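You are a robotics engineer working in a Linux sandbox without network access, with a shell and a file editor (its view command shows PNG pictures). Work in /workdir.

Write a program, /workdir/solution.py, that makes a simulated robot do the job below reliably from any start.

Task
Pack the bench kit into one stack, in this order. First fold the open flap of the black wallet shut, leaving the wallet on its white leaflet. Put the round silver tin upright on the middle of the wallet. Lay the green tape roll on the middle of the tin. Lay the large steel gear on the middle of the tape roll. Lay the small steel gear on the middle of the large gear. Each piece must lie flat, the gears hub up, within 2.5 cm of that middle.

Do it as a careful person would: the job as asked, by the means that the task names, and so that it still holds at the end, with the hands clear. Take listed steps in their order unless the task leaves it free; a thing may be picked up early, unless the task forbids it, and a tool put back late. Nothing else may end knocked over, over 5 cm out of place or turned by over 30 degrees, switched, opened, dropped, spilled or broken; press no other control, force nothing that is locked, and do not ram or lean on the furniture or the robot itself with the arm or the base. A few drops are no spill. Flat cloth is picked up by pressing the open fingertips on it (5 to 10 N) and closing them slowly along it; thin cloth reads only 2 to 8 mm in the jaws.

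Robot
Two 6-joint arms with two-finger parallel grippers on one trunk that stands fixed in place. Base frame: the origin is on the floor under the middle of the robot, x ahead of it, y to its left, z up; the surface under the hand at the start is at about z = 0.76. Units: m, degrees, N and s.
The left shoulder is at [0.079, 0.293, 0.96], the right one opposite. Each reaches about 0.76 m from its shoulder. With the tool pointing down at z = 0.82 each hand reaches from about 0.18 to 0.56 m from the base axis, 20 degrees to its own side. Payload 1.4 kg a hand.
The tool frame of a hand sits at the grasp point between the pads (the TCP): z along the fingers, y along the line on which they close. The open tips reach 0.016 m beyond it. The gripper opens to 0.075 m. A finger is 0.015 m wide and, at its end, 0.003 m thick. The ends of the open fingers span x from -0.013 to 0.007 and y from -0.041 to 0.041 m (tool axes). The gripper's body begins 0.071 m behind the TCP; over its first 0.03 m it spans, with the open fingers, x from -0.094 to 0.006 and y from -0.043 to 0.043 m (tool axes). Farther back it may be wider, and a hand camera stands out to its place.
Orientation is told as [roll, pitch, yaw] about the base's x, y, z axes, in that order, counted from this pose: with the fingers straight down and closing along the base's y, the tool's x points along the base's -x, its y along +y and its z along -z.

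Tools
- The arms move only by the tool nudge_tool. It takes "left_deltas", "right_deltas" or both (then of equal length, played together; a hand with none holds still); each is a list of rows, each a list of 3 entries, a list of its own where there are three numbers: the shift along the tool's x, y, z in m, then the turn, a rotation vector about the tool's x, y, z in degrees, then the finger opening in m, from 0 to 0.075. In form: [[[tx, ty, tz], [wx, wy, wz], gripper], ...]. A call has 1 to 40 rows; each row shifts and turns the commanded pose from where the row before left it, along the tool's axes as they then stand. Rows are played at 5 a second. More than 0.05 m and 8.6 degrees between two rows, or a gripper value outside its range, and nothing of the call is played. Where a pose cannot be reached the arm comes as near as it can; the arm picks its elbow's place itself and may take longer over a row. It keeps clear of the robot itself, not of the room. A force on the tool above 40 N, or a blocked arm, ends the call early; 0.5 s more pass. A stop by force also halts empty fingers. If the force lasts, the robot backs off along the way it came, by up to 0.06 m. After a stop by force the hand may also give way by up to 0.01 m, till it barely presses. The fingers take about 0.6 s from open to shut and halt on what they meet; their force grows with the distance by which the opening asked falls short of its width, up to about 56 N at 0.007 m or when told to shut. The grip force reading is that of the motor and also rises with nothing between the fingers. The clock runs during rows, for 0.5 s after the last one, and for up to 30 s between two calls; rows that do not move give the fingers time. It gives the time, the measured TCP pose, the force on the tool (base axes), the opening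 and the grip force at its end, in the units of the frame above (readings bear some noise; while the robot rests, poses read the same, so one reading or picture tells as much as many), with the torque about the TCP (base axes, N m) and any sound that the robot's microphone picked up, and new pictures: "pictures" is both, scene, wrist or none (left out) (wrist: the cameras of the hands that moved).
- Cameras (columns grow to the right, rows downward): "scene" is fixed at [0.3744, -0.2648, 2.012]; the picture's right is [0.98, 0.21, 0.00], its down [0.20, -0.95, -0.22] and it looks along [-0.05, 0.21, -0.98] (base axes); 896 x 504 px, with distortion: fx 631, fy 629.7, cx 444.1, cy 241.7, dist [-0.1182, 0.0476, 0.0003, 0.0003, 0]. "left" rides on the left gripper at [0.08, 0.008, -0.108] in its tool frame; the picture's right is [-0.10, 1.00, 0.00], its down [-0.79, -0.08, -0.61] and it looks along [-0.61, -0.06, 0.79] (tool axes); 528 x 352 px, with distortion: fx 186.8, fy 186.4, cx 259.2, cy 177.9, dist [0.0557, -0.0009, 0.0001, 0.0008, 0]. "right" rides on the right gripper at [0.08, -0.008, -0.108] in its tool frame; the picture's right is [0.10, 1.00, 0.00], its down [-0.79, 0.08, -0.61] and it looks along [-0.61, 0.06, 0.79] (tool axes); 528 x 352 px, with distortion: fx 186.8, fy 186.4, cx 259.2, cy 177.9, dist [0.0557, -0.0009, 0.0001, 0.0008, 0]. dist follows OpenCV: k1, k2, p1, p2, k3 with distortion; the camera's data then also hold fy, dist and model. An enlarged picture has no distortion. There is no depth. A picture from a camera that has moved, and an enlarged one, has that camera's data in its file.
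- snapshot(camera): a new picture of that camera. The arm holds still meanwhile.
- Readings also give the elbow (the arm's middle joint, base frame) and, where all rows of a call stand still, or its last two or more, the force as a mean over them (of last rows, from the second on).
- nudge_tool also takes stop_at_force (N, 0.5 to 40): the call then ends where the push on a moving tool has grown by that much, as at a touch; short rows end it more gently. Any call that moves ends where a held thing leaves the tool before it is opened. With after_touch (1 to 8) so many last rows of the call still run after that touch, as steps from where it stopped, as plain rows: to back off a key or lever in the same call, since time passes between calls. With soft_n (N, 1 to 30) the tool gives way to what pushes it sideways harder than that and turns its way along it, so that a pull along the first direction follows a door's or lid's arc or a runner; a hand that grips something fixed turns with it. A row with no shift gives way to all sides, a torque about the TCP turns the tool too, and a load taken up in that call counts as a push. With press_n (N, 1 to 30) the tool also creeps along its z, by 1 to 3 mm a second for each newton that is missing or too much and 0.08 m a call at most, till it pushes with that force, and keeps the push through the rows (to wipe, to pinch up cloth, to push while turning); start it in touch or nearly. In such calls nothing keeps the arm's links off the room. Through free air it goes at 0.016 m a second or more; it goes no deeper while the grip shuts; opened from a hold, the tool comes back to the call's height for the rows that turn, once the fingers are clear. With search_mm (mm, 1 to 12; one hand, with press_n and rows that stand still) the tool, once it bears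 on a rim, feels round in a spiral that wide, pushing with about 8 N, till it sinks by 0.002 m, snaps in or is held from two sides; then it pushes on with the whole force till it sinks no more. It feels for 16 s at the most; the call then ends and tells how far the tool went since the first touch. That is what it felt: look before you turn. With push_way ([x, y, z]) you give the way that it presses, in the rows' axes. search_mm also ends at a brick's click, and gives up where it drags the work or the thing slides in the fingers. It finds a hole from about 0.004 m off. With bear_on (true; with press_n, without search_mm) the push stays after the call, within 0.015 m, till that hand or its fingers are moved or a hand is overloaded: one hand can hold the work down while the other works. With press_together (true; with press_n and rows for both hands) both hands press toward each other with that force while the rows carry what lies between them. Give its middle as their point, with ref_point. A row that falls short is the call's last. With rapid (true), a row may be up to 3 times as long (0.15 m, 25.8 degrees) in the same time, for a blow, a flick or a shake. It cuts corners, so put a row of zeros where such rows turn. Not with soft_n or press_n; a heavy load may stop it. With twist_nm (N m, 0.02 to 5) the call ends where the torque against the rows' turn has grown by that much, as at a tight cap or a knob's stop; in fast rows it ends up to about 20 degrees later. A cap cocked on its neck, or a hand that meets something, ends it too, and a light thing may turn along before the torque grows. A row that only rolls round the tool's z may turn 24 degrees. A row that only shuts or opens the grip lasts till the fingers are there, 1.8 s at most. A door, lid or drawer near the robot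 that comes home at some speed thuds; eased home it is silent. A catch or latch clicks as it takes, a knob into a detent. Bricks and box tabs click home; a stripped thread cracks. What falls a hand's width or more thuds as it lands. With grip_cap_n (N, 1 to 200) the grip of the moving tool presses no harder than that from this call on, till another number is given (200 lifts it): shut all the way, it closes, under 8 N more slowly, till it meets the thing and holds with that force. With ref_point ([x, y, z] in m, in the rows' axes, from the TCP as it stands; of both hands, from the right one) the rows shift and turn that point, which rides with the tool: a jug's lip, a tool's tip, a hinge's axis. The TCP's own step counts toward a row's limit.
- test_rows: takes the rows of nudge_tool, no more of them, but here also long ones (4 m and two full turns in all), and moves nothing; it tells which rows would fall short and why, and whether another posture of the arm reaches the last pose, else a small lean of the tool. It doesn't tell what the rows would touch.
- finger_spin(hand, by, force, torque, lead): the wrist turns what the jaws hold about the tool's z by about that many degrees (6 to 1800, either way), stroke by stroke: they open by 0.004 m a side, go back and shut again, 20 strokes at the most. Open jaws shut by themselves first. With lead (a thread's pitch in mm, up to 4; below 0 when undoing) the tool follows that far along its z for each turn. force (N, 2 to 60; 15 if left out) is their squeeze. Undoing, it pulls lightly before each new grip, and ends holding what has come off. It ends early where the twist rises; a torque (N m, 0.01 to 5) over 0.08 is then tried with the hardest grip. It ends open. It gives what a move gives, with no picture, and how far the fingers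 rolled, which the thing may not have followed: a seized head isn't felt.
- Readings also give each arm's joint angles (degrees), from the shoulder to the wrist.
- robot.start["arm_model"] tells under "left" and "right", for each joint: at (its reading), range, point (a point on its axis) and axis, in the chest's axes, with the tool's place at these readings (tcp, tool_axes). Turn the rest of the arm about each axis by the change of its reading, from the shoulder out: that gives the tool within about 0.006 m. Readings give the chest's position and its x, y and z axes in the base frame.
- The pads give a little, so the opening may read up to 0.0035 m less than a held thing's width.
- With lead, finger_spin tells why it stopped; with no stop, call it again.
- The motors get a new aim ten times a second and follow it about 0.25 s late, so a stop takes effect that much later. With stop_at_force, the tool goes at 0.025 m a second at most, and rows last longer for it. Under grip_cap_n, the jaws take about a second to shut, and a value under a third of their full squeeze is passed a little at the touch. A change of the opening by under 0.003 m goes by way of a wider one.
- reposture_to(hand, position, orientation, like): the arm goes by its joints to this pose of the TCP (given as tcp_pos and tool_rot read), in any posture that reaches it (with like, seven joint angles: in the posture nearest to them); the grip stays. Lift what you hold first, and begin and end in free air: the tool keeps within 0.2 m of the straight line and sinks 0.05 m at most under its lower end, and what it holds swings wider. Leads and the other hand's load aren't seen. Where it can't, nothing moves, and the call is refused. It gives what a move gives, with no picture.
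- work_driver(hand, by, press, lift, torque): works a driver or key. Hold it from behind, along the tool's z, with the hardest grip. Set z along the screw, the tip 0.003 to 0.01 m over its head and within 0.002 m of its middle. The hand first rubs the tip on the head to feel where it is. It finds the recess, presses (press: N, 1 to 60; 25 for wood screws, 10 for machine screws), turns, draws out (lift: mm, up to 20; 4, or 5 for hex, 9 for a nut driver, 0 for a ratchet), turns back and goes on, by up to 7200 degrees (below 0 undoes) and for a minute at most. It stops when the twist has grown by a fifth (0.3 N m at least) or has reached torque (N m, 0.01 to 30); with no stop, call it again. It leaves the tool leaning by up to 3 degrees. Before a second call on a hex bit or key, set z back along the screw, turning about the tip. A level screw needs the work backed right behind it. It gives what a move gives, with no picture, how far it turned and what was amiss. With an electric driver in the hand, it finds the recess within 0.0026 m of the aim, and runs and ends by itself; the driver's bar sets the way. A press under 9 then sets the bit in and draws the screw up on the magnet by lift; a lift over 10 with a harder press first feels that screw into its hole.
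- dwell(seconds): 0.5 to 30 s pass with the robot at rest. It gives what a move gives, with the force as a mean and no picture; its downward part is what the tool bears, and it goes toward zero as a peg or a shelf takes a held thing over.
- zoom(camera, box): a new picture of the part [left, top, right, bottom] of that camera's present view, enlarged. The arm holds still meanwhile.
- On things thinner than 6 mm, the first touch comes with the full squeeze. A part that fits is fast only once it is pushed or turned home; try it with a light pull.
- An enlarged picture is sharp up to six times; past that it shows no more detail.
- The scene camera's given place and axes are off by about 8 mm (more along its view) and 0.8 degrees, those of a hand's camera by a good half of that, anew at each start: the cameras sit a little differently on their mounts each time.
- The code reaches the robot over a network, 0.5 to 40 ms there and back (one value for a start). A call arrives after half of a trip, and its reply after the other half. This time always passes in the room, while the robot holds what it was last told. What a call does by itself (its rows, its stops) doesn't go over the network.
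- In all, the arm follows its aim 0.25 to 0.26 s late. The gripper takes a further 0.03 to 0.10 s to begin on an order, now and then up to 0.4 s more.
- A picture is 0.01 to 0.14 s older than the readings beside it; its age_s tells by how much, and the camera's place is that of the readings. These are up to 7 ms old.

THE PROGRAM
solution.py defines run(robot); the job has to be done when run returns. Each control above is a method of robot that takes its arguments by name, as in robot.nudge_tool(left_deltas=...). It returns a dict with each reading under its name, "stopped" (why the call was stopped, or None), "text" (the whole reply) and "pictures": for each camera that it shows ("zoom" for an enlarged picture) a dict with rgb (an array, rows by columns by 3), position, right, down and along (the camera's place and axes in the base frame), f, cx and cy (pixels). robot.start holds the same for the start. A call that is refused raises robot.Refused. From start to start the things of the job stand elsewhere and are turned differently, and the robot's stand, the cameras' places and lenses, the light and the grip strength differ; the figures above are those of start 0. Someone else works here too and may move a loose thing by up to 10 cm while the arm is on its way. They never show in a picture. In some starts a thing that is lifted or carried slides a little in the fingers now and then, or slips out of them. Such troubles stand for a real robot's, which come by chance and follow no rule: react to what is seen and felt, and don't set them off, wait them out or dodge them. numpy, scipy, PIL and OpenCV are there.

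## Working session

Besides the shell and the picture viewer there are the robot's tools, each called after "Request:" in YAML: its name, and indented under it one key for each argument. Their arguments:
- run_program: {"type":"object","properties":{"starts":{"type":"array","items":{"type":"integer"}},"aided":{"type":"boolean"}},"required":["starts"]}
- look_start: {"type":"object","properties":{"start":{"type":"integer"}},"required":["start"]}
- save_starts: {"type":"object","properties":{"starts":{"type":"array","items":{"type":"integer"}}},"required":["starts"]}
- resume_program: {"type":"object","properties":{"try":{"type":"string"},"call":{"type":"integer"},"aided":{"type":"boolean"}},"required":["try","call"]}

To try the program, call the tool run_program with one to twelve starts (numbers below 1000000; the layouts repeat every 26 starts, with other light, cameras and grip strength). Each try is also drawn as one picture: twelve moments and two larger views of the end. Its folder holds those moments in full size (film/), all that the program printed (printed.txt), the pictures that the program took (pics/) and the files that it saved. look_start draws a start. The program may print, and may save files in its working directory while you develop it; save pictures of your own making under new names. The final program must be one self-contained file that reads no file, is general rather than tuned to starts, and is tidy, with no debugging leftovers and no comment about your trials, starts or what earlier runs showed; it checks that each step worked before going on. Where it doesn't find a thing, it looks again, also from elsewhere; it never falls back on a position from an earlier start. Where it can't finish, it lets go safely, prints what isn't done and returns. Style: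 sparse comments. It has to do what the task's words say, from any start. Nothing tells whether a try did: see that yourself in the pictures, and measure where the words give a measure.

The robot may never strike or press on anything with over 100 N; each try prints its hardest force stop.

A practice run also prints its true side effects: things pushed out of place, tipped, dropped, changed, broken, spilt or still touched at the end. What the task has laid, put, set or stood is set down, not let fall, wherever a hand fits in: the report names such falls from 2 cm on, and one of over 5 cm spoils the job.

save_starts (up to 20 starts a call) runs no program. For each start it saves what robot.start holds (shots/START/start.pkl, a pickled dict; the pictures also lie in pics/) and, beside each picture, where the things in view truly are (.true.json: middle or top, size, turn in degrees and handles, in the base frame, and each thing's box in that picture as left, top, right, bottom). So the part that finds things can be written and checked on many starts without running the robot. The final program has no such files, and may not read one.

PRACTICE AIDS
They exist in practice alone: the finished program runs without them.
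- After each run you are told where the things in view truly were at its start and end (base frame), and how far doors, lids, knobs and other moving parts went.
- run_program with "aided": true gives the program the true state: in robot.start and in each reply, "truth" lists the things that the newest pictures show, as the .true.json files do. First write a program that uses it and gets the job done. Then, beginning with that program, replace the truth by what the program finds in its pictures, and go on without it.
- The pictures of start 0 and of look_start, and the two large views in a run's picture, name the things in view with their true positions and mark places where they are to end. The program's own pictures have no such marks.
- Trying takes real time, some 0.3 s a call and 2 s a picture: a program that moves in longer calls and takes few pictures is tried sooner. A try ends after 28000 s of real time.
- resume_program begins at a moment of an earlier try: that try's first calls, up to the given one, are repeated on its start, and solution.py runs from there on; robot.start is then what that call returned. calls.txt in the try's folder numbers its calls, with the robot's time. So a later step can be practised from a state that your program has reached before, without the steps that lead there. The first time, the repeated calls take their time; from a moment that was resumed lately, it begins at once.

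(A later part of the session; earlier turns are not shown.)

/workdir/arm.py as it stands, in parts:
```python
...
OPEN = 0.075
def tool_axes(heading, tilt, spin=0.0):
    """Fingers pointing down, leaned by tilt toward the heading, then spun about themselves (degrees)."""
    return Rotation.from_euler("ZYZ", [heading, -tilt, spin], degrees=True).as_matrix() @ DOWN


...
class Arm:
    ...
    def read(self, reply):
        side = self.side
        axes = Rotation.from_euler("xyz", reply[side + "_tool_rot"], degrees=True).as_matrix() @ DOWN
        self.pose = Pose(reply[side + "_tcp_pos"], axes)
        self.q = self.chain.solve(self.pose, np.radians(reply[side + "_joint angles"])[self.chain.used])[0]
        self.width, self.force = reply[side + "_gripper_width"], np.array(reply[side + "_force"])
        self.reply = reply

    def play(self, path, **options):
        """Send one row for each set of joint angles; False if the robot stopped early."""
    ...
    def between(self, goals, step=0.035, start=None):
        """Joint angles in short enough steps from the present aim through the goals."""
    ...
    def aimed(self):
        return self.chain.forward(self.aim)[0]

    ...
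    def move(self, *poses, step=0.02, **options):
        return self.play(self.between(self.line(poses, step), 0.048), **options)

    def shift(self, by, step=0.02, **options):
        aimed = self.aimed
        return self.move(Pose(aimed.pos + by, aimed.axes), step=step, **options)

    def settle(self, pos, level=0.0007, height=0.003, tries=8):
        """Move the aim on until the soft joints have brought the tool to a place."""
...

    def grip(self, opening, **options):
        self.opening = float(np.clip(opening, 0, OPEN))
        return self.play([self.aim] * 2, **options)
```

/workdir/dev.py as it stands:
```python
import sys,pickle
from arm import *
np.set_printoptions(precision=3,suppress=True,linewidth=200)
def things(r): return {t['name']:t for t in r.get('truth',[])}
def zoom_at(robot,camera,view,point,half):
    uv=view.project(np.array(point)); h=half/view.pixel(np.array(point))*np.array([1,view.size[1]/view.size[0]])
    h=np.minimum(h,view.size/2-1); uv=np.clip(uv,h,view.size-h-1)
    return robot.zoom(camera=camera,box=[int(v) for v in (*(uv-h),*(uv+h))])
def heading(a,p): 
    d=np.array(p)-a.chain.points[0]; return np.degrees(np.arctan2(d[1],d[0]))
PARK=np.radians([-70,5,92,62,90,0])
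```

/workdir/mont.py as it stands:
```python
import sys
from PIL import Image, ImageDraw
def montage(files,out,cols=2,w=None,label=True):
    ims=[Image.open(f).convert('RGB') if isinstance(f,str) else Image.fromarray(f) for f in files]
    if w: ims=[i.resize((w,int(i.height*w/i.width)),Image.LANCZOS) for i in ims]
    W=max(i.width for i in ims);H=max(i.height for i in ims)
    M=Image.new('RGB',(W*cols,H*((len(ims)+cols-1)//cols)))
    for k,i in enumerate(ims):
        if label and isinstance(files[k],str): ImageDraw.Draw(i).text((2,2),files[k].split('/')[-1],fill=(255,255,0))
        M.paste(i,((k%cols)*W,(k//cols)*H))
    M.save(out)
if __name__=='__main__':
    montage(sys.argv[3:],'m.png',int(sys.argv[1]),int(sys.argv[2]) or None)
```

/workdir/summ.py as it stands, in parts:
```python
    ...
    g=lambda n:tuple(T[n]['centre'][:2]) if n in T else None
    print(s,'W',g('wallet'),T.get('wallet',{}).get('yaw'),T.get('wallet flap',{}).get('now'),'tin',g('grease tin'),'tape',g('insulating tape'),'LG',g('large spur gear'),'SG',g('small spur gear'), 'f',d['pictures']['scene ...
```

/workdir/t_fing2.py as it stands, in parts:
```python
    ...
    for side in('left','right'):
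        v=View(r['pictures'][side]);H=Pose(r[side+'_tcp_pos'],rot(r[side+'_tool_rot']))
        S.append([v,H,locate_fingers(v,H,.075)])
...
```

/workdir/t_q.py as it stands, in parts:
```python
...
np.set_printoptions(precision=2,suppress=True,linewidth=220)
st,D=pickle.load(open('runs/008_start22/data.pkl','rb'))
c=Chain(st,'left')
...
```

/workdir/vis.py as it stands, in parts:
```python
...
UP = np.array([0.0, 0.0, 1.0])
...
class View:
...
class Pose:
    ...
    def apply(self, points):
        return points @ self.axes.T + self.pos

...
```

View /workdir/m.png

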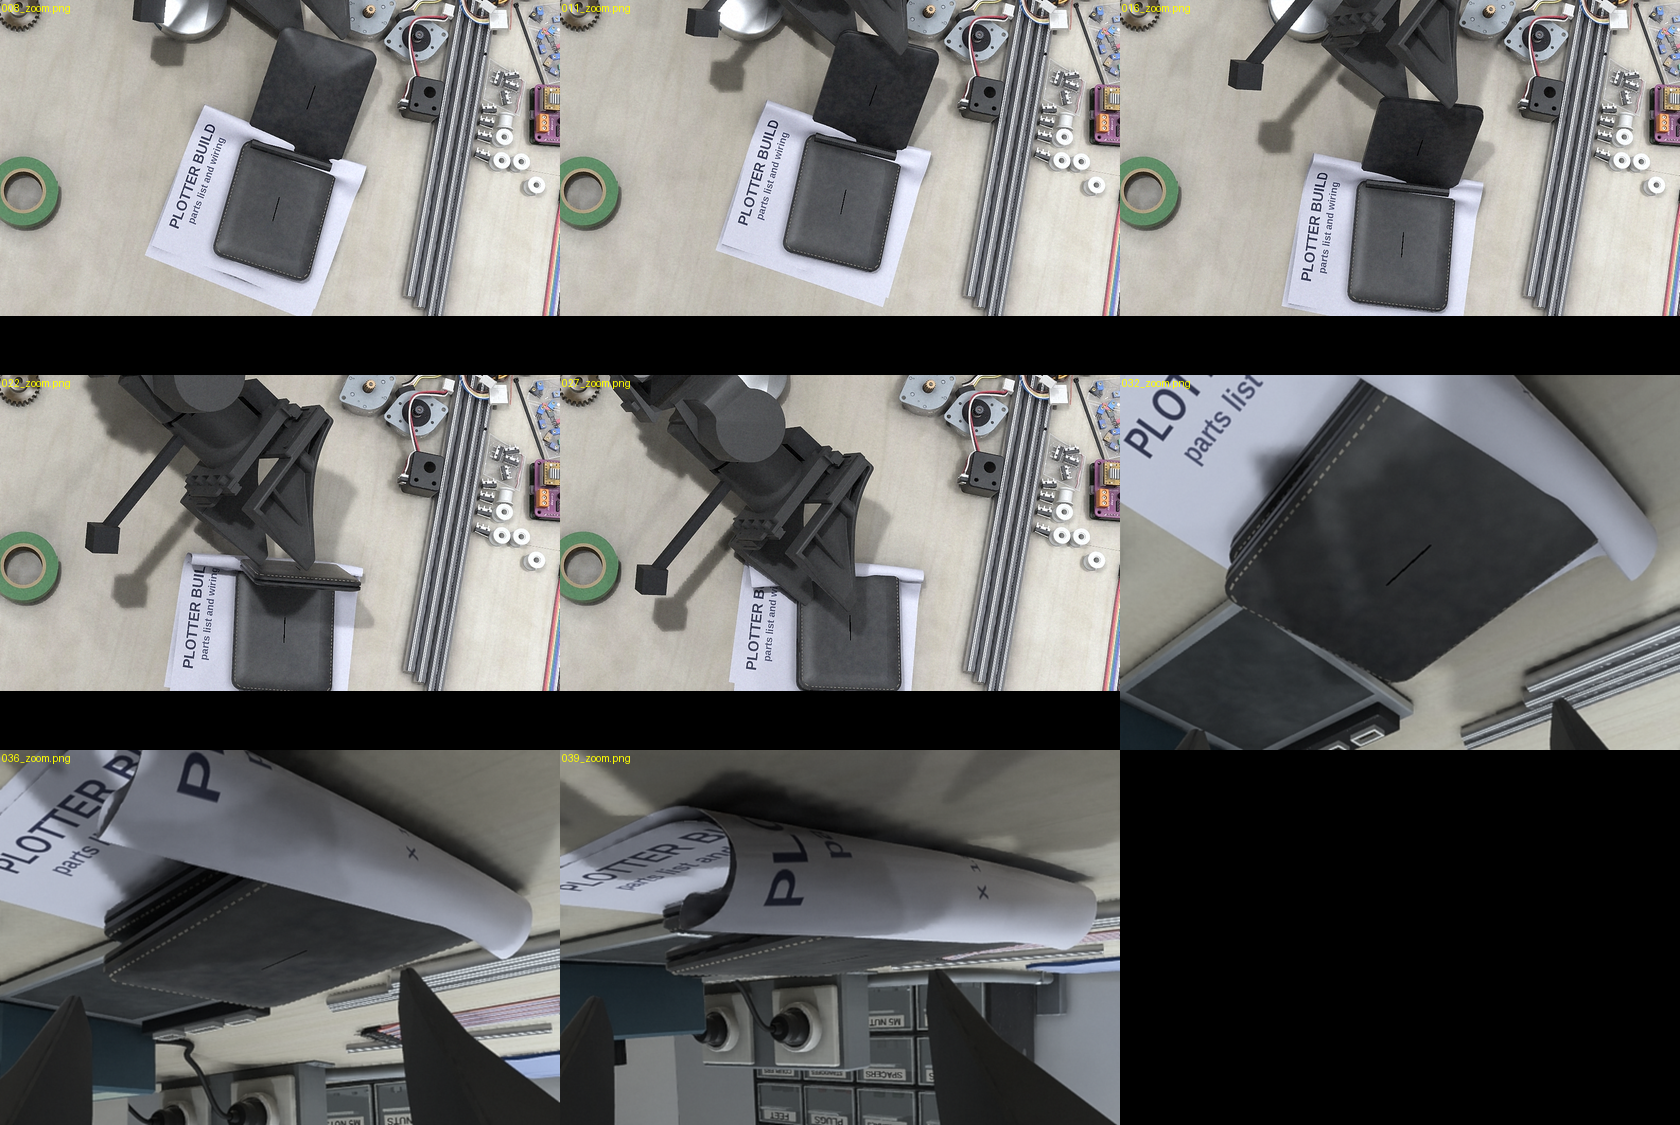

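```bash
cd /workdir
python3 - <<'E'
s=open('arm.py').read()
s=s.replace('''    def grip(self''','''    def follow(self, pose, **options):
        """One short step to a pose, allowing for how far the tool now rests from its aim."""
        lag = np.clip(self.aimed.pos - self.pose.pos, -0.014, 0.014)
        return self.move(Pose(pose.pos + lag, pose.axes), step=0.005, **options)

    def grip(self''')
open('arm.py','w').write(s)
E
cat > solution.py <<'E'
import sys; sys.path.insert(0,'/workdir')
from dev import *
def run(robot):
    sys.stdout=open('log.txt','w')
    a=Arm(robot,'left'); b=Arm(robot,'right')
    b.play(b.between([PARK]))
    r=robot.snapshot(camera='scene');T=things(r);sv=View(r['pictures']['scene'])
    F=T['wallet flap'];P=np.array(F['pivot']);y=np.radians(T['wallet']['yaw']);u=np.array([np.cos(y),np.sin(y),0]);w=np.cross(UP,u)
    R=tool_axes(np.degrees(np.arctan2(-w[1],-w[0]))-20,68,90)
    tip=np.array([.007,-.0375*np.sign(R[2,1]),.016])
    def at(ang,lat,off,rad=.088):
        t=np.radians(ang);e=-u*np.cos(t)+UP*np.sin(t);n=u*np.sin(t)+UP*np.cos(t)
        return Pose(P+rad*e+off*n+w*lat-R@tip,R)
    def rep(tag):
        T=things(robot.snapshot(camera='scene'));W=T.get('wallet',{})
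        print(tag,T['wallet flap']['now'] if 'wallet flap' in T else None,W.get('centre'),W.get('yaw'),W.get('tilt'),a.force,a.pose.pos-a.aimed.pos)
    p0=at(150,.085,.026,.092)
    a.shift([-.03,0,.03]);a.move(Pose(p0.pos+[0,0,.13],R));a.move(p0);a.settle(p0.pos);rep('pre')
    a.move(at(150,.024,.026,.092),step=.01);a.settle(at(150,.024,.026,.092).pos);rep('in')
    zoom_at(robot,'scene',sv,P,.25)
    for off in (.022,.018,.014): a.follow(at(150,.024,off,.088))
    rep('touch')
    for ang in list(range(145,-1,-5)):
        p=at(ang,.024,.012,np.interp(ang,[0,60,100,150],[.08,.085,.094,.088]));a.follow(p)
        if ang%10==0: print((a.pose.pos-p.pos)*1e3,end=' ');rep(ang)
        if ang in(130,90,40,0): zoom_at(robot,'scene',sv,P,.25)
    a.shift([0,0,.1]);rep('up')
    P=np.array(things(robot.snapshot(camera='scene'))['wallet']['centre'])
    D=[]
    def look(p,tilt,half=.14):
        a.move(Pose(p,tool_axes(heading(a,p),tilt)));r=robot.snapshot(camera='left');z=zoom_at(robot,'left',View(r['pictures']['left']),P+[0,0,.01],half);D.append((r,z))
    look(P+[-.04,.02,.12],25,.1)
    a.grip(0);p=P-u*.03+[0,0,.045];a.move(Pose(p,tool_axes(heading(a,p),35)))
    for i in range(14):
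        a.shift([0,0,-.003])
        if i%2 and i>4: print(a.pose.pos,end=' ');rep('press')
    a.shift([0,0,.06]);rep('up');a.grip(OPEN)
    look(P+[-.06,.03,.07],45,.1);look(P+[-.08,.03,.05],58,.1)
    pickle.dump(D,open('data.pkl','wb'))
    sys.stdout.close(); sys.stdout=sys.__stdout__
E
```

```text
(no output)
```

Request:
run_program:
  starts: [0]
  aided: true

```text
start 0: the program ran to its end; ended at 74 s after 105 calls; force stops 0; side effects: none; picture: runs/012_start0/film.png
truly, at the start (base frame, m): wallet flap middle [0.555, 0.08, 0.791], turned to 149.8 degrees (shut 0.0, open 175.0); grease tin middle [0.43, 0.15, 0.773], turned -90.0 degrees; wallet middle [0.545, -0.023, 0.767], turned 85.0 degrees; insulating tape middle [0.321, -0.056, 0.769], turned 116.0 degrees; grease tin lid middle [0.43, 0.15, 0.784], turned -90.0 degrees; large spur gear middle [0.478, -0.168, 0.768], turned -59.0 degrees; small spur gear middle [0.28, 0.112, 0.768], turned -52.0 degrees; tester power key middle [0.564, -0.25, 0.814], slid to -0.0 (shut 0.0, open 0.002); tester run key middle [0.564, -0.281, 0.814], slid to -0.0 (shut 0.0, open 0.002); motor lead middle [0.567, 0.206, 0.766]; five-way motor plug middle [0.562, 0.234, 0.764], turned -13.0 degrees; tester speed dial middle [0.595, -0.26, 0.821], turned to 0.0 degrees (shut 0.0, open 120.0); pinion middle [0.593, 0.171, 0.79], turned to -0.0 degrees (shut 0.0, open 360.0); tester ohm key middle [0.564, -0.312, 0.814], slid to -0.0 (shut 0.0, open 0.002); parts leaflet middle [0.529, -0.025, 0.762], its own corners [[0.593, -0.113, 0.76], [0.596, -0.102, 0.761], [0.443, -0.077, 0.763], [0.439, -0.087, 0.76]], 52% lying open; hollow-ended pulley middle [0.588, 0.249, 0.79], turned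 to 0.0 degrees (shut 0.0, open 360.0)
truly, at the end (base frame, m): wallet flap middle [0.571, -0.01, 0.776], turned to -0.0 degrees (shut 0.0, open 175.0); wallet middle [0.571, -0.009, 0.766], turned 101.0 degrees; insulating tape middle [0.321, -0.056, 0.769], turned 116.0 degrees; grease tin lid middle [0.43, 0.15, 0.784], turned -90.0 degrees; large spur gear middle [0.478, -0.168, 0.768], turned -59.0 degrees; small spur gear middle [0.28, 0.112, 0.768], turned -52.0 degrees; parts leaflet middle [0.553, -0.005, 0.764], its own corners [[0.631, -0.063, 0.76], [0.64, -0.069, 0.761], [0.485, -0.085, 0.765], [0.475, -0.073, 0.76]], 46% lying open; pinion middle [0.593, 0.171, 0.79], turned to -0.0 degrees (shut 0.0, open 360.0); brass-pinion round stepper motor middle [0.592, 0.173, 0.771], turned -146.0 degrees; end-stop block middle [0.654, 0.104, 0.773], turned -90.0 degrees; motor lead middle [0.567, 0.206, 0.766]; pinion middle [0.642, 0.159, 0.784], turned to -0.0 degrees (shut 0.0, open 360.0); thick guide rod middle [0.677, 0.09, 0.765], turned -91.0 degrees; black-faced round stepper motor middle [0.641, 0.162, 0.768], turned -160.0 degrees; end-stop lead middle [0.647, 0.163, 0.782]; thick guide rod middle [0.688, 0.083, 0.765], turned -91.0 degrees
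truly, parts that move: wallet flap turns from 0 (shut) to 175 (open) degrees: 149.8 at the start, -0 to 149.8 on the way, -0 at the end; tester power key slides from 0 (shut) to 2 (open) mm: -0 at the start, -0 to -0 on the way, -0 at the end; tester run key slides from 0 (shut) to 2 (open) mm: -0 at the start, -0 to -0 on the way, -0 at the end; tester speed dial turns from 0 (shut) to 120 (open) degrees: 0 at the start, 0 to 0 on the way, 0 at the end; pinion turns from 0 (shut) to 360 (open) degrees: -0 at the start, -0 to -0 on the way, -0 at the end; tester ohm key slides from 0 (shut) to 2 (open) mm: -0 at the start, -0 to -0 on the way, -0 at the end; hollow-ended pulley turns from 0 (shut) to 360 (open) degrees: 0 at the start, 0 to 0 on the way, 0 at the end; pinion turns from 0 (shut) to 360 (open) degrees: -0 at the start, -0 to -0 on the way, -0 at the end
```

```bash
cd /workdir && d=$(ls -d runs/*|tail -1); cat $d/log.txt; python3 mont.py 3 560 $d/pics/*zoom*.png
```

```text
pre 149.8 [0.545, -0.023, 0.767] 85.0 2 [ 1.3 -0.5 -1. ] [ 0.002 -0.     0.001]
in 149.8 [0.545, -0.023, 0.767] 85.0 2 [-2.4 -0.3  2.2] [-0.001 -0.     0.002]
touch 145.6 [0.549, -0.011, 0.767] 86.0 2 [-0.9  0.9 -3.1] [-0.002  0.003 -0.007]
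[ 0.336  0.376 -0.207] 140 135.2 [0.553, -0.002, 0.766] 89.0 1 [ 1.3 -0.7 -4. ] [-0.001  0.002 -0.009]
[-0.602  0.687 -2.4  ] 130 126.5 [0.555, -0.003, 0.766] 91.0 1 [-1.3  0.3 -4.1] [-0.002  0.003 -0.011]
[ 0.266 -0.847 -0.091] 120 117.0 [0.557, -0.007, 0.766] 93.0 1 [-0.3  0.4 -2.8] [-0.003  0.003 -0.01 ]
[ 0.115 -0.621  0.238] 110 108.6 [0.557, -0.011, 0.766] 94.0 1 [ 0.8  0.5 -3.8] [-0.002  0.003 -0.009]
[0.911 0.498 1.249] 100 100.6 [0.557, -0.012, 0.766] 95.0 1 [-2.7  2.1 -1.8] [ 0.     0.003 -0.009]
[ 0.618 -0.123  5.587] 90 85.6 [0.561, -0.003, 0.766] 98.0 1 [-2.1  1.6 -0.5] [-0.     0.003 -0.002]
[-0.412 -0.159 -0.487] 80 75.8 [0.561, -0.002, 0.766] 99.0 1 [-4.2  3.6  2.3] [-0.001  0.003 -0.001]
[ 0.982 -0.674  0.044] 70 64.1 [0.562, 0.002, 0.766] 101.0 1 [-3.   2.7  2.3] [-0.001  0.002  0.001]
[ 0.662 -0.083 -0.075] 60 55.5 [0.563, 0.001, 0.766] 101.0 1 [-3.8  2.6  2.9] [-0.001  0.003  0.001]
[-0.722  0.269  0.248] 50 48.5 [0.563, 0.0, 0.766] 101.0 1 [-2.8  2.   2. ] [-0.001  0.003  0.001]
[0.055 0.041 0.479] 40 41.0 [0.563, -0.001, 0.766] 102.0 1 [-1.8  2.8  2.2] [-0.     0.002  0.002]
[-0.132 -0.271  0.295] 30 32.6 [0.564, -0.003, 0.766] 103.0 1 [-1.4  2.4  2.5] [-0.     0.002  0.002]
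[-0.205  0.392 -0.871] 20 29.5 [0.564, -0.003, 0.766] 103.0 1 [-2.9  2.8  3.2] [-0.001  0.002  0.   ]
[-0.38   0.358  0.183] 10 29.5 [0.564, -0.003, 0.766] 103.0 1 [-1.2  1.9  1.5] [-0.     0.001  0.001]
[ 1.736 -0.673  4.937] 0 37.4 [0.566, -0.006, 0.766] 103.0 0 [-3.1  2.2  3.3] [ 0.001 -0.001  0.005]
up 32.0 [0.566, -0.006, 0.766] 103.0 1 [ 3.1 -0.9 -4.1] [-0.001  0.001 -0.01 ]
[ 0.567 -0.038  0.804] press 4.3 [0.568, -0.007, 0.766] 104.0 2 [0.1 0.6 1.7] [ 0.004 -0.002  0.011]
[ 0.567 -0.036  0.798] press -0.0 [0.569, -0.009, 0.766] 103.0 1 [-4.3  2.7  2.9] [ 0.004 -0.001  0.011]
[ 0.569 -0.039  0.798] press -0.0 [0.571, -0.01, 0.766] 103.0 1 [-1.   1.1  3.7] [ 0.006 -0.003  0.017]
[ 0.572 -0.041  0.797] press -0.0 [0.573, -0.012, 0.766] 104.0 1 [-0.6  0.8  3.7] [ 0.009 -0.005  0.022]
[ 0.575 -0.043  0.796] press -0.0 [0.577, -0.014, 0.766] 104.0 1 [-3.7  3.9  5.1] [ 0.012 -0.007  0.027]
up -0.0 [0.571, -0.009, 0.766] 101.0 1 [ 6.1 -4.2 -3.7] [-0.003  0.003 -0.016]
```

View /workdir/m.png

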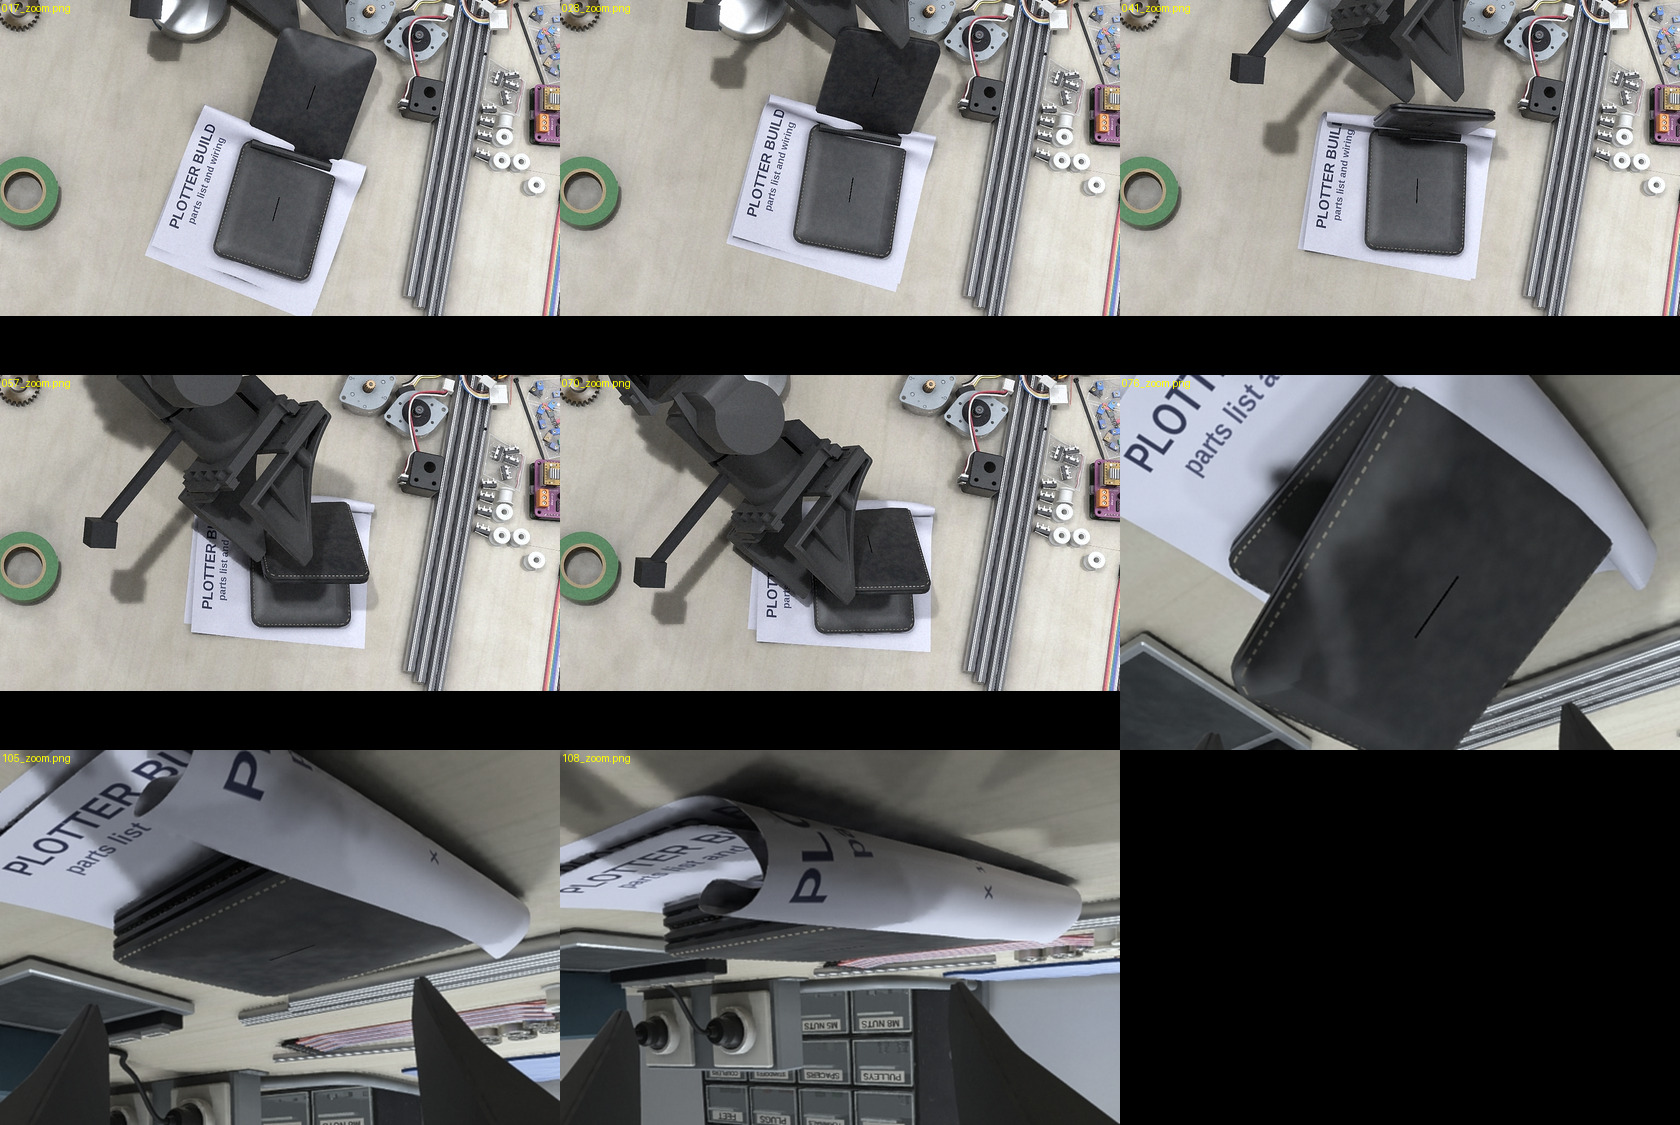

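```bash
cd /workdir && cat > solution.py <<'E'
import sys; sys.path.insert(0,'/workdir')
from dev import *
def run(robot):
    sys.stdout=open('log.txt','w')
    a=Arm(robot,'left'); b=Arm(robot,'right')
    b.play(b.between([PARK]))
    r=robot.snapshot(camera='scene');T=things(r);sv=View(r['pictures']['scene'])
    F=T['wallet flap'];P=np.array(F['pivot']);y=np.radians(T['wallet']['yaw']);u=np.array([np.cos(y),np.sin(y),0]);w=np.cross(UP,u)
    R=tool_axes(np.degrees(np.arctan2(-w[1],-w[0]))-20,68,90)
    tip=np.array([.007,-.0375*np.sign(R[2,1]),.016])
    def at(ang,lat,off,rad=.088):
        t=np.radians(ang);e=-u*np.cos(t)+UP*np.sin(t);n=u*np.sin(t)+UP*np.cos(t)
        return Pose(P+rad*e+off*n+w*lat-R@tip,R)
    def rep(tag):
        T=things(robot.snapshot(camera='scene'));W=T.get('wallet',{})
        print(tag,a.reply['time'],T['wallet flap']['now'],T['wallet flap']['pivot'],W.get('centre'),W.get('yaw'),W.get('foot_top_z'),'tip',a.pose.apply(tip),T.get('parts leaflet',{}).get('own_corners'))
    def wz(): 
        r=robot.snapshot(camera='left');zoom_at(robot,'left',View(r['pictures']['left']),P+u*.04+UP*.02+w*.03,.1)
    p0=at(150,.085,.026,.092)
    a.shift([-.03,0,.03]);a.move(Pose(p0.pos+[0,0,.13],R));a.move(p0);a.settle(p0.pos);rep('pre');wz()
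    a.move(at(150,.024,.026,.092),step=.01);a.settle(at(150,.024,.026,.092).pos);rep('in');wz()
    for i in range(14):
        a.shift([0,0,.003],.003);rep(i)
        if i in(6,9,13):
            wz();a.read(robot.dwell(seconds=4));rep('dwell')
    sys.stdout.close(); sys.stdout=sys.__stdout__
E
```

```text
(no output)
```

Request:
run_program:
  starts: [0]
  aided: true

```text
start 0: the program ran to its end; ended at 42 s after 54 calls; force stops 0; side effects: wallet flap is still touched; picture: runs/013_start0/film.png
truly, at the start (base frame, m): wallet flap middle [0.555, 0.08, 0.791], turned to 149.8 degrees (shut 0.0, open 175.0); grease tin middle [0.43, 0.15, 0.773], turned -90.0 degrees; wallet middle [0.545, -0.023, 0.767], turned 85.0 degrees; insulating tape middle [0.321, -0.056, 0.769], turned 116.0 degrees; grease tin lid middle [0.43, 0.15, 0.784], turned -90.0 degrees; large spur gear middle [0.478, -0.168, 0.768], turned -59.0 degrees; small spur gear middle [0.28, 0.112, 0.768], turned -52.0 degrees; tester power key middle [0.564, -0.25, 0.814], slid to -0.0 (shut 0.0, open 0.002); tester run key middle [0.564, -0.281, 0.814], slid to -0.0 (shut 0.0, open 0.002); motor lead middle [0.567, 0.206, 0.766]; five-way motor plug middle [0.562, 0.234, 0.764], turned -13.0 degrees; tester speed dial middle [0.595, -0.26, 0.821], turned to 0.0 degrees (shut 0.0, open 120.0); pinion middle [0.593, 0.171, 0.79], turned to -0.0 degrees (shut 0.0, open 360.0); tester ohm key middle [0.564, -0.312, 0.814], slid to -0.0 (shut 0.0, open 0.002); parts leaflet middle [0.529, -0.025, 0.762], its own corners [[0.593, -0.113, 0.76], [0.596, -0.102, 0.761], [0.443, -0.077, 0.763], [0.439, -0.087, 0.76]], 52% lying open; hollow-ended pulley middle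 [0.588, 0.249, 0.79], turned to 0.0 degrees (shut 0.0, open 360.0)
truly, at the end (base frame, m): wallet flap middle [0.554, 0.111, 0.813], turned to 129.2 degrees (shut 0.0, open 175.0); grease tin middle [0.43, 0.15, 0.773], turned -90.0 degrees; wallet middle [0.56, 0.02, 0.767], turned 94.0 degrees; insulating tape middle [0.321, -0.056, 0.769], turned 116.0 degrees; grease tin lid middle [0.43, 0.15, 0.784], turned -90.0 degrees; large spur gear middle [0.478, -0.168, 0.768], turned -59.0 degrees; small spur gear middle [0.28, 0.112, 0.768], turned -52.0 degrees; pinion middle [0.593, 0.171, 0.79], turned to -0.0 degrees (shut 0.0, open 360.0); brass-pinion round stepper motor middle [0.592, 0.173, 0.771], turned -146.0 degrees; end-stop lead middle [0.647, 0.163, 0.782]; end-stop lever middle [0.639, 0.091, 0.777], turned to -0.0 degrees (shut 0.0, open 8.0); hollow-ended pulley middle [0.588, 0.249, 0.79], turned to 0.0 degrees (shut 0.0, open 360.0); black-faced round stepper motor middle [0.641, 0.162, 0.768], turned -160.0 degrees; parts leaflet middle [0.544, 0.019, 0.763], its own corners [[0.62, -0.058, 0.76], [0.621, -0.049, 0.761], [0.466, -0.045, 0.767], [0.464, -0.054, 0.76]], 50% lying open; end-stop block middle [0.654, 0.104, 0.773], turned -90.0 degrees; ferrite-lead round stepper motor middle [0.59, 0.249, 0.77], turned -91.0 degrees
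truly, parts that move: wallet flap turns from 0 (shut) to 175 (open) degrees: 149.8 at the start, 129.2 to 149.8 on the way, 129.2 at the end; tester power key slides from 0 (shut) to 2 (open) mm: -0 at the start, -0 to -0 on the way, -0 at the end; tester run key slides from 0 (shut) to 2 (open) mm: -0 at the start, -0 to -0 on the way, -0 at the end; tester speed dial turns from 0 (shut) to 120 (open) degrees: 0 at the start, 0 to 0 on the way, 0 at the end; pinion turns from 0 (shut) to 360 (open) degrees: -0 at the start, -0 to -0 on the way, -0 at the end; tester ohm key slides from 0 (shut) to 2 (open) mm: -0 at the start, -0 to -0 on the way, -0 at the end; hollow-ended pulley turns from 0 (shut) to 360 (open) degrees: 0 at the start, 0 to 0 on the way, 0 at the end; pinion turns from 0 (shut) to 360 (open) degrees: -0 at the start, -0 to -0 on the way, -0 at the end
```

```bash
cd /workdir && d=$(ls -d runs/*|tail -1); cat $d/log.txt; python3 mont.py 3 560 $d/pics/*zoom*.png
```

```text
pre 11.6 149.8 [0.55, 0.03, 0.77] [0.545, -0.023, 0.767] 85.0 [0.761, 0.774] tip [0.473 0.13  0.794] [[0.593, -0.113, 0.76], [0.596, -0.102, 0.761], [0.443, -0.077, 0.763], [0.439, -0.087, 0.76]]
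in 14.3 149.8 [0.55, 0.03, 0.77] [0.545, -0.023, 0.767] 85.0 [0.761, 0.774] tip [0.534 0.124 0.793] None
0 15.3 149.8 [0.55, 0.03, 0.77] [0.545, -0.023, 0.767] 85.0 [0.761, 0.774] tip [0.534 0.124 0.792] None
1 16.3 149.8 [0.55, 0.03, 0.77] [0.545, -0.023, 0.767] 85.0 [0.761, 0.774] tip [0.533 0.125 0.791] None
2 17.2 149.8 [0.55, 0.03, 0.77] [0.545, -0.023, 0.767] 85.0 [0.761, 0.774] tip [0.533 0.125 0.794] None
3 18.2 149.8 [0.55, 0.03, 0.77] [0.545, -0.023, 0.767] 85.0 [0.761, 0.774] tip [0.534 0.125 0.798] None
4 19.2 149.8 [0.55, 0.03, 0.77] [0.545, -0.023, 0.767] 85.0 [0.761, 0.774] tip [0.535 0.125 0.802] None
5 20.1 147.3 [0.553, 0.038, 0.77] [0.548, -0.016, 0.767] 85.0 [0.76, 0.774] tip [0.535 0.125 0.806] None
6 21.1 143.5 [0.554, 0.055, 0.771] [0.552, 0.001, 0.766] 88.0 [0.76, 0.771] tip [0.535 0.125 0.808] None
dwell 25.7 143.5 [0.554, 0.055, 0.771] [0.552, 0.001, 0.766] 88.0 [0.76, 0.771] tip [0.535 0.125 0.808] None
7 26.6 138.0 [0.556, 0.07, 0.772] [0.557, 0.016, 0.766] 91.0 [0.76, 0.772] tip [0.535 0.125 0.81 ] [[0.613, -0.067, 0.76], [0.614, -0.057, 0.76], [0.459, -0.045, 0.766], [0.457, -0.055, 0.76]]
8 27.6 135.4 [0.556, 0.074, 0.773] [0.558, 0.02, 0.767] 92.0 [0.76, 0.773] tip [0.535 0.125 0.813] [[0.615, -0.062, 0.76], [0.616, -0.052, 0.76], [0.461, -0.042, 0.767], [0.459, -0.053, 0.76]]
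9 28.6 134.5 [0.556, 0.073, 0.773] [0.558, 0.019, 0.767] 92.0 [0.76, 0.773] tip [0.534 0.125 0.815] [[0.615, -0.062, 0.76], [0.616, -0.053, 0.76], [0.461, -0.043, 0.767], [0.459, -0.053, 0.76]]
dwell 33.2 134.3 [0.556, 0.073, 0.773] [0.558, 0.02, 0.767] 92.0 [0.76, 0.773] tip [0.534 0.125 0.815] [[0.615, -0.062, 0.76], [0.616, -0.053, 0.76], [0.461, -0.043, 0.767], [0.459, -0.053, 0.76]]
10 34.1 132.2 [0.556, 0.076, 0.773] [0.558, 0.022, 0.767] 93.0 [0.76, 0.774] tip [0.534 0.126 0.818] [[0.617, -0.059, 0.76], [0.618, -0.049, 0.76], [0.463, -0.042, 0.768], [0.461, -0.052, 0.76]]
11 35.1 131.0 [0.556, 0.075, 0.773] [0.559, 0.022, 0.767] 93.0 [0.76, 0.774] tip [0.533 0.126 0.821] [[0.619, -0.058, 0.76], [0.62, -0.048, 0.76], [0.464, -0.043, 0.768], [0.463, -0.052, 0.76]]
12 36.0 129.9 [0.556, 0.075, 0.773] [0.56, 0.022, 0.767] 94.0 [0.76, 0.774] tip [0.534 0.126 0.824] [[0.62, -0.057, 0.76], [0.621, -0.048, 0.761], [0.465, -0.043, 0.766], [0.464, -0.053, 0.76]]
13 37.0 129.3 [0.556, 0.074, 0.773] [0.56, 0.02, 0.767] 94.0 [0.76, 0.774] tip [0.534 0.126 0.827] [[0.62, -0.058, 0.76], [0.621, -0.049, 0.761], [0.466, -0.045, 0.767], [0.464, -0.054, 0.76]]
dwell 41.6 129.2 [0.556, 0.074, 0.773] [0.56, 0.02, 0.767] 94.0 [0.76, 0.774] tip [0.534 0.126 0.827] [[0.62, -0.058, 0.76], [0.621, -0.049, 0.761], [0.466, -0.045, 0.767], [0.464, -0.054, 0.76]]
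```

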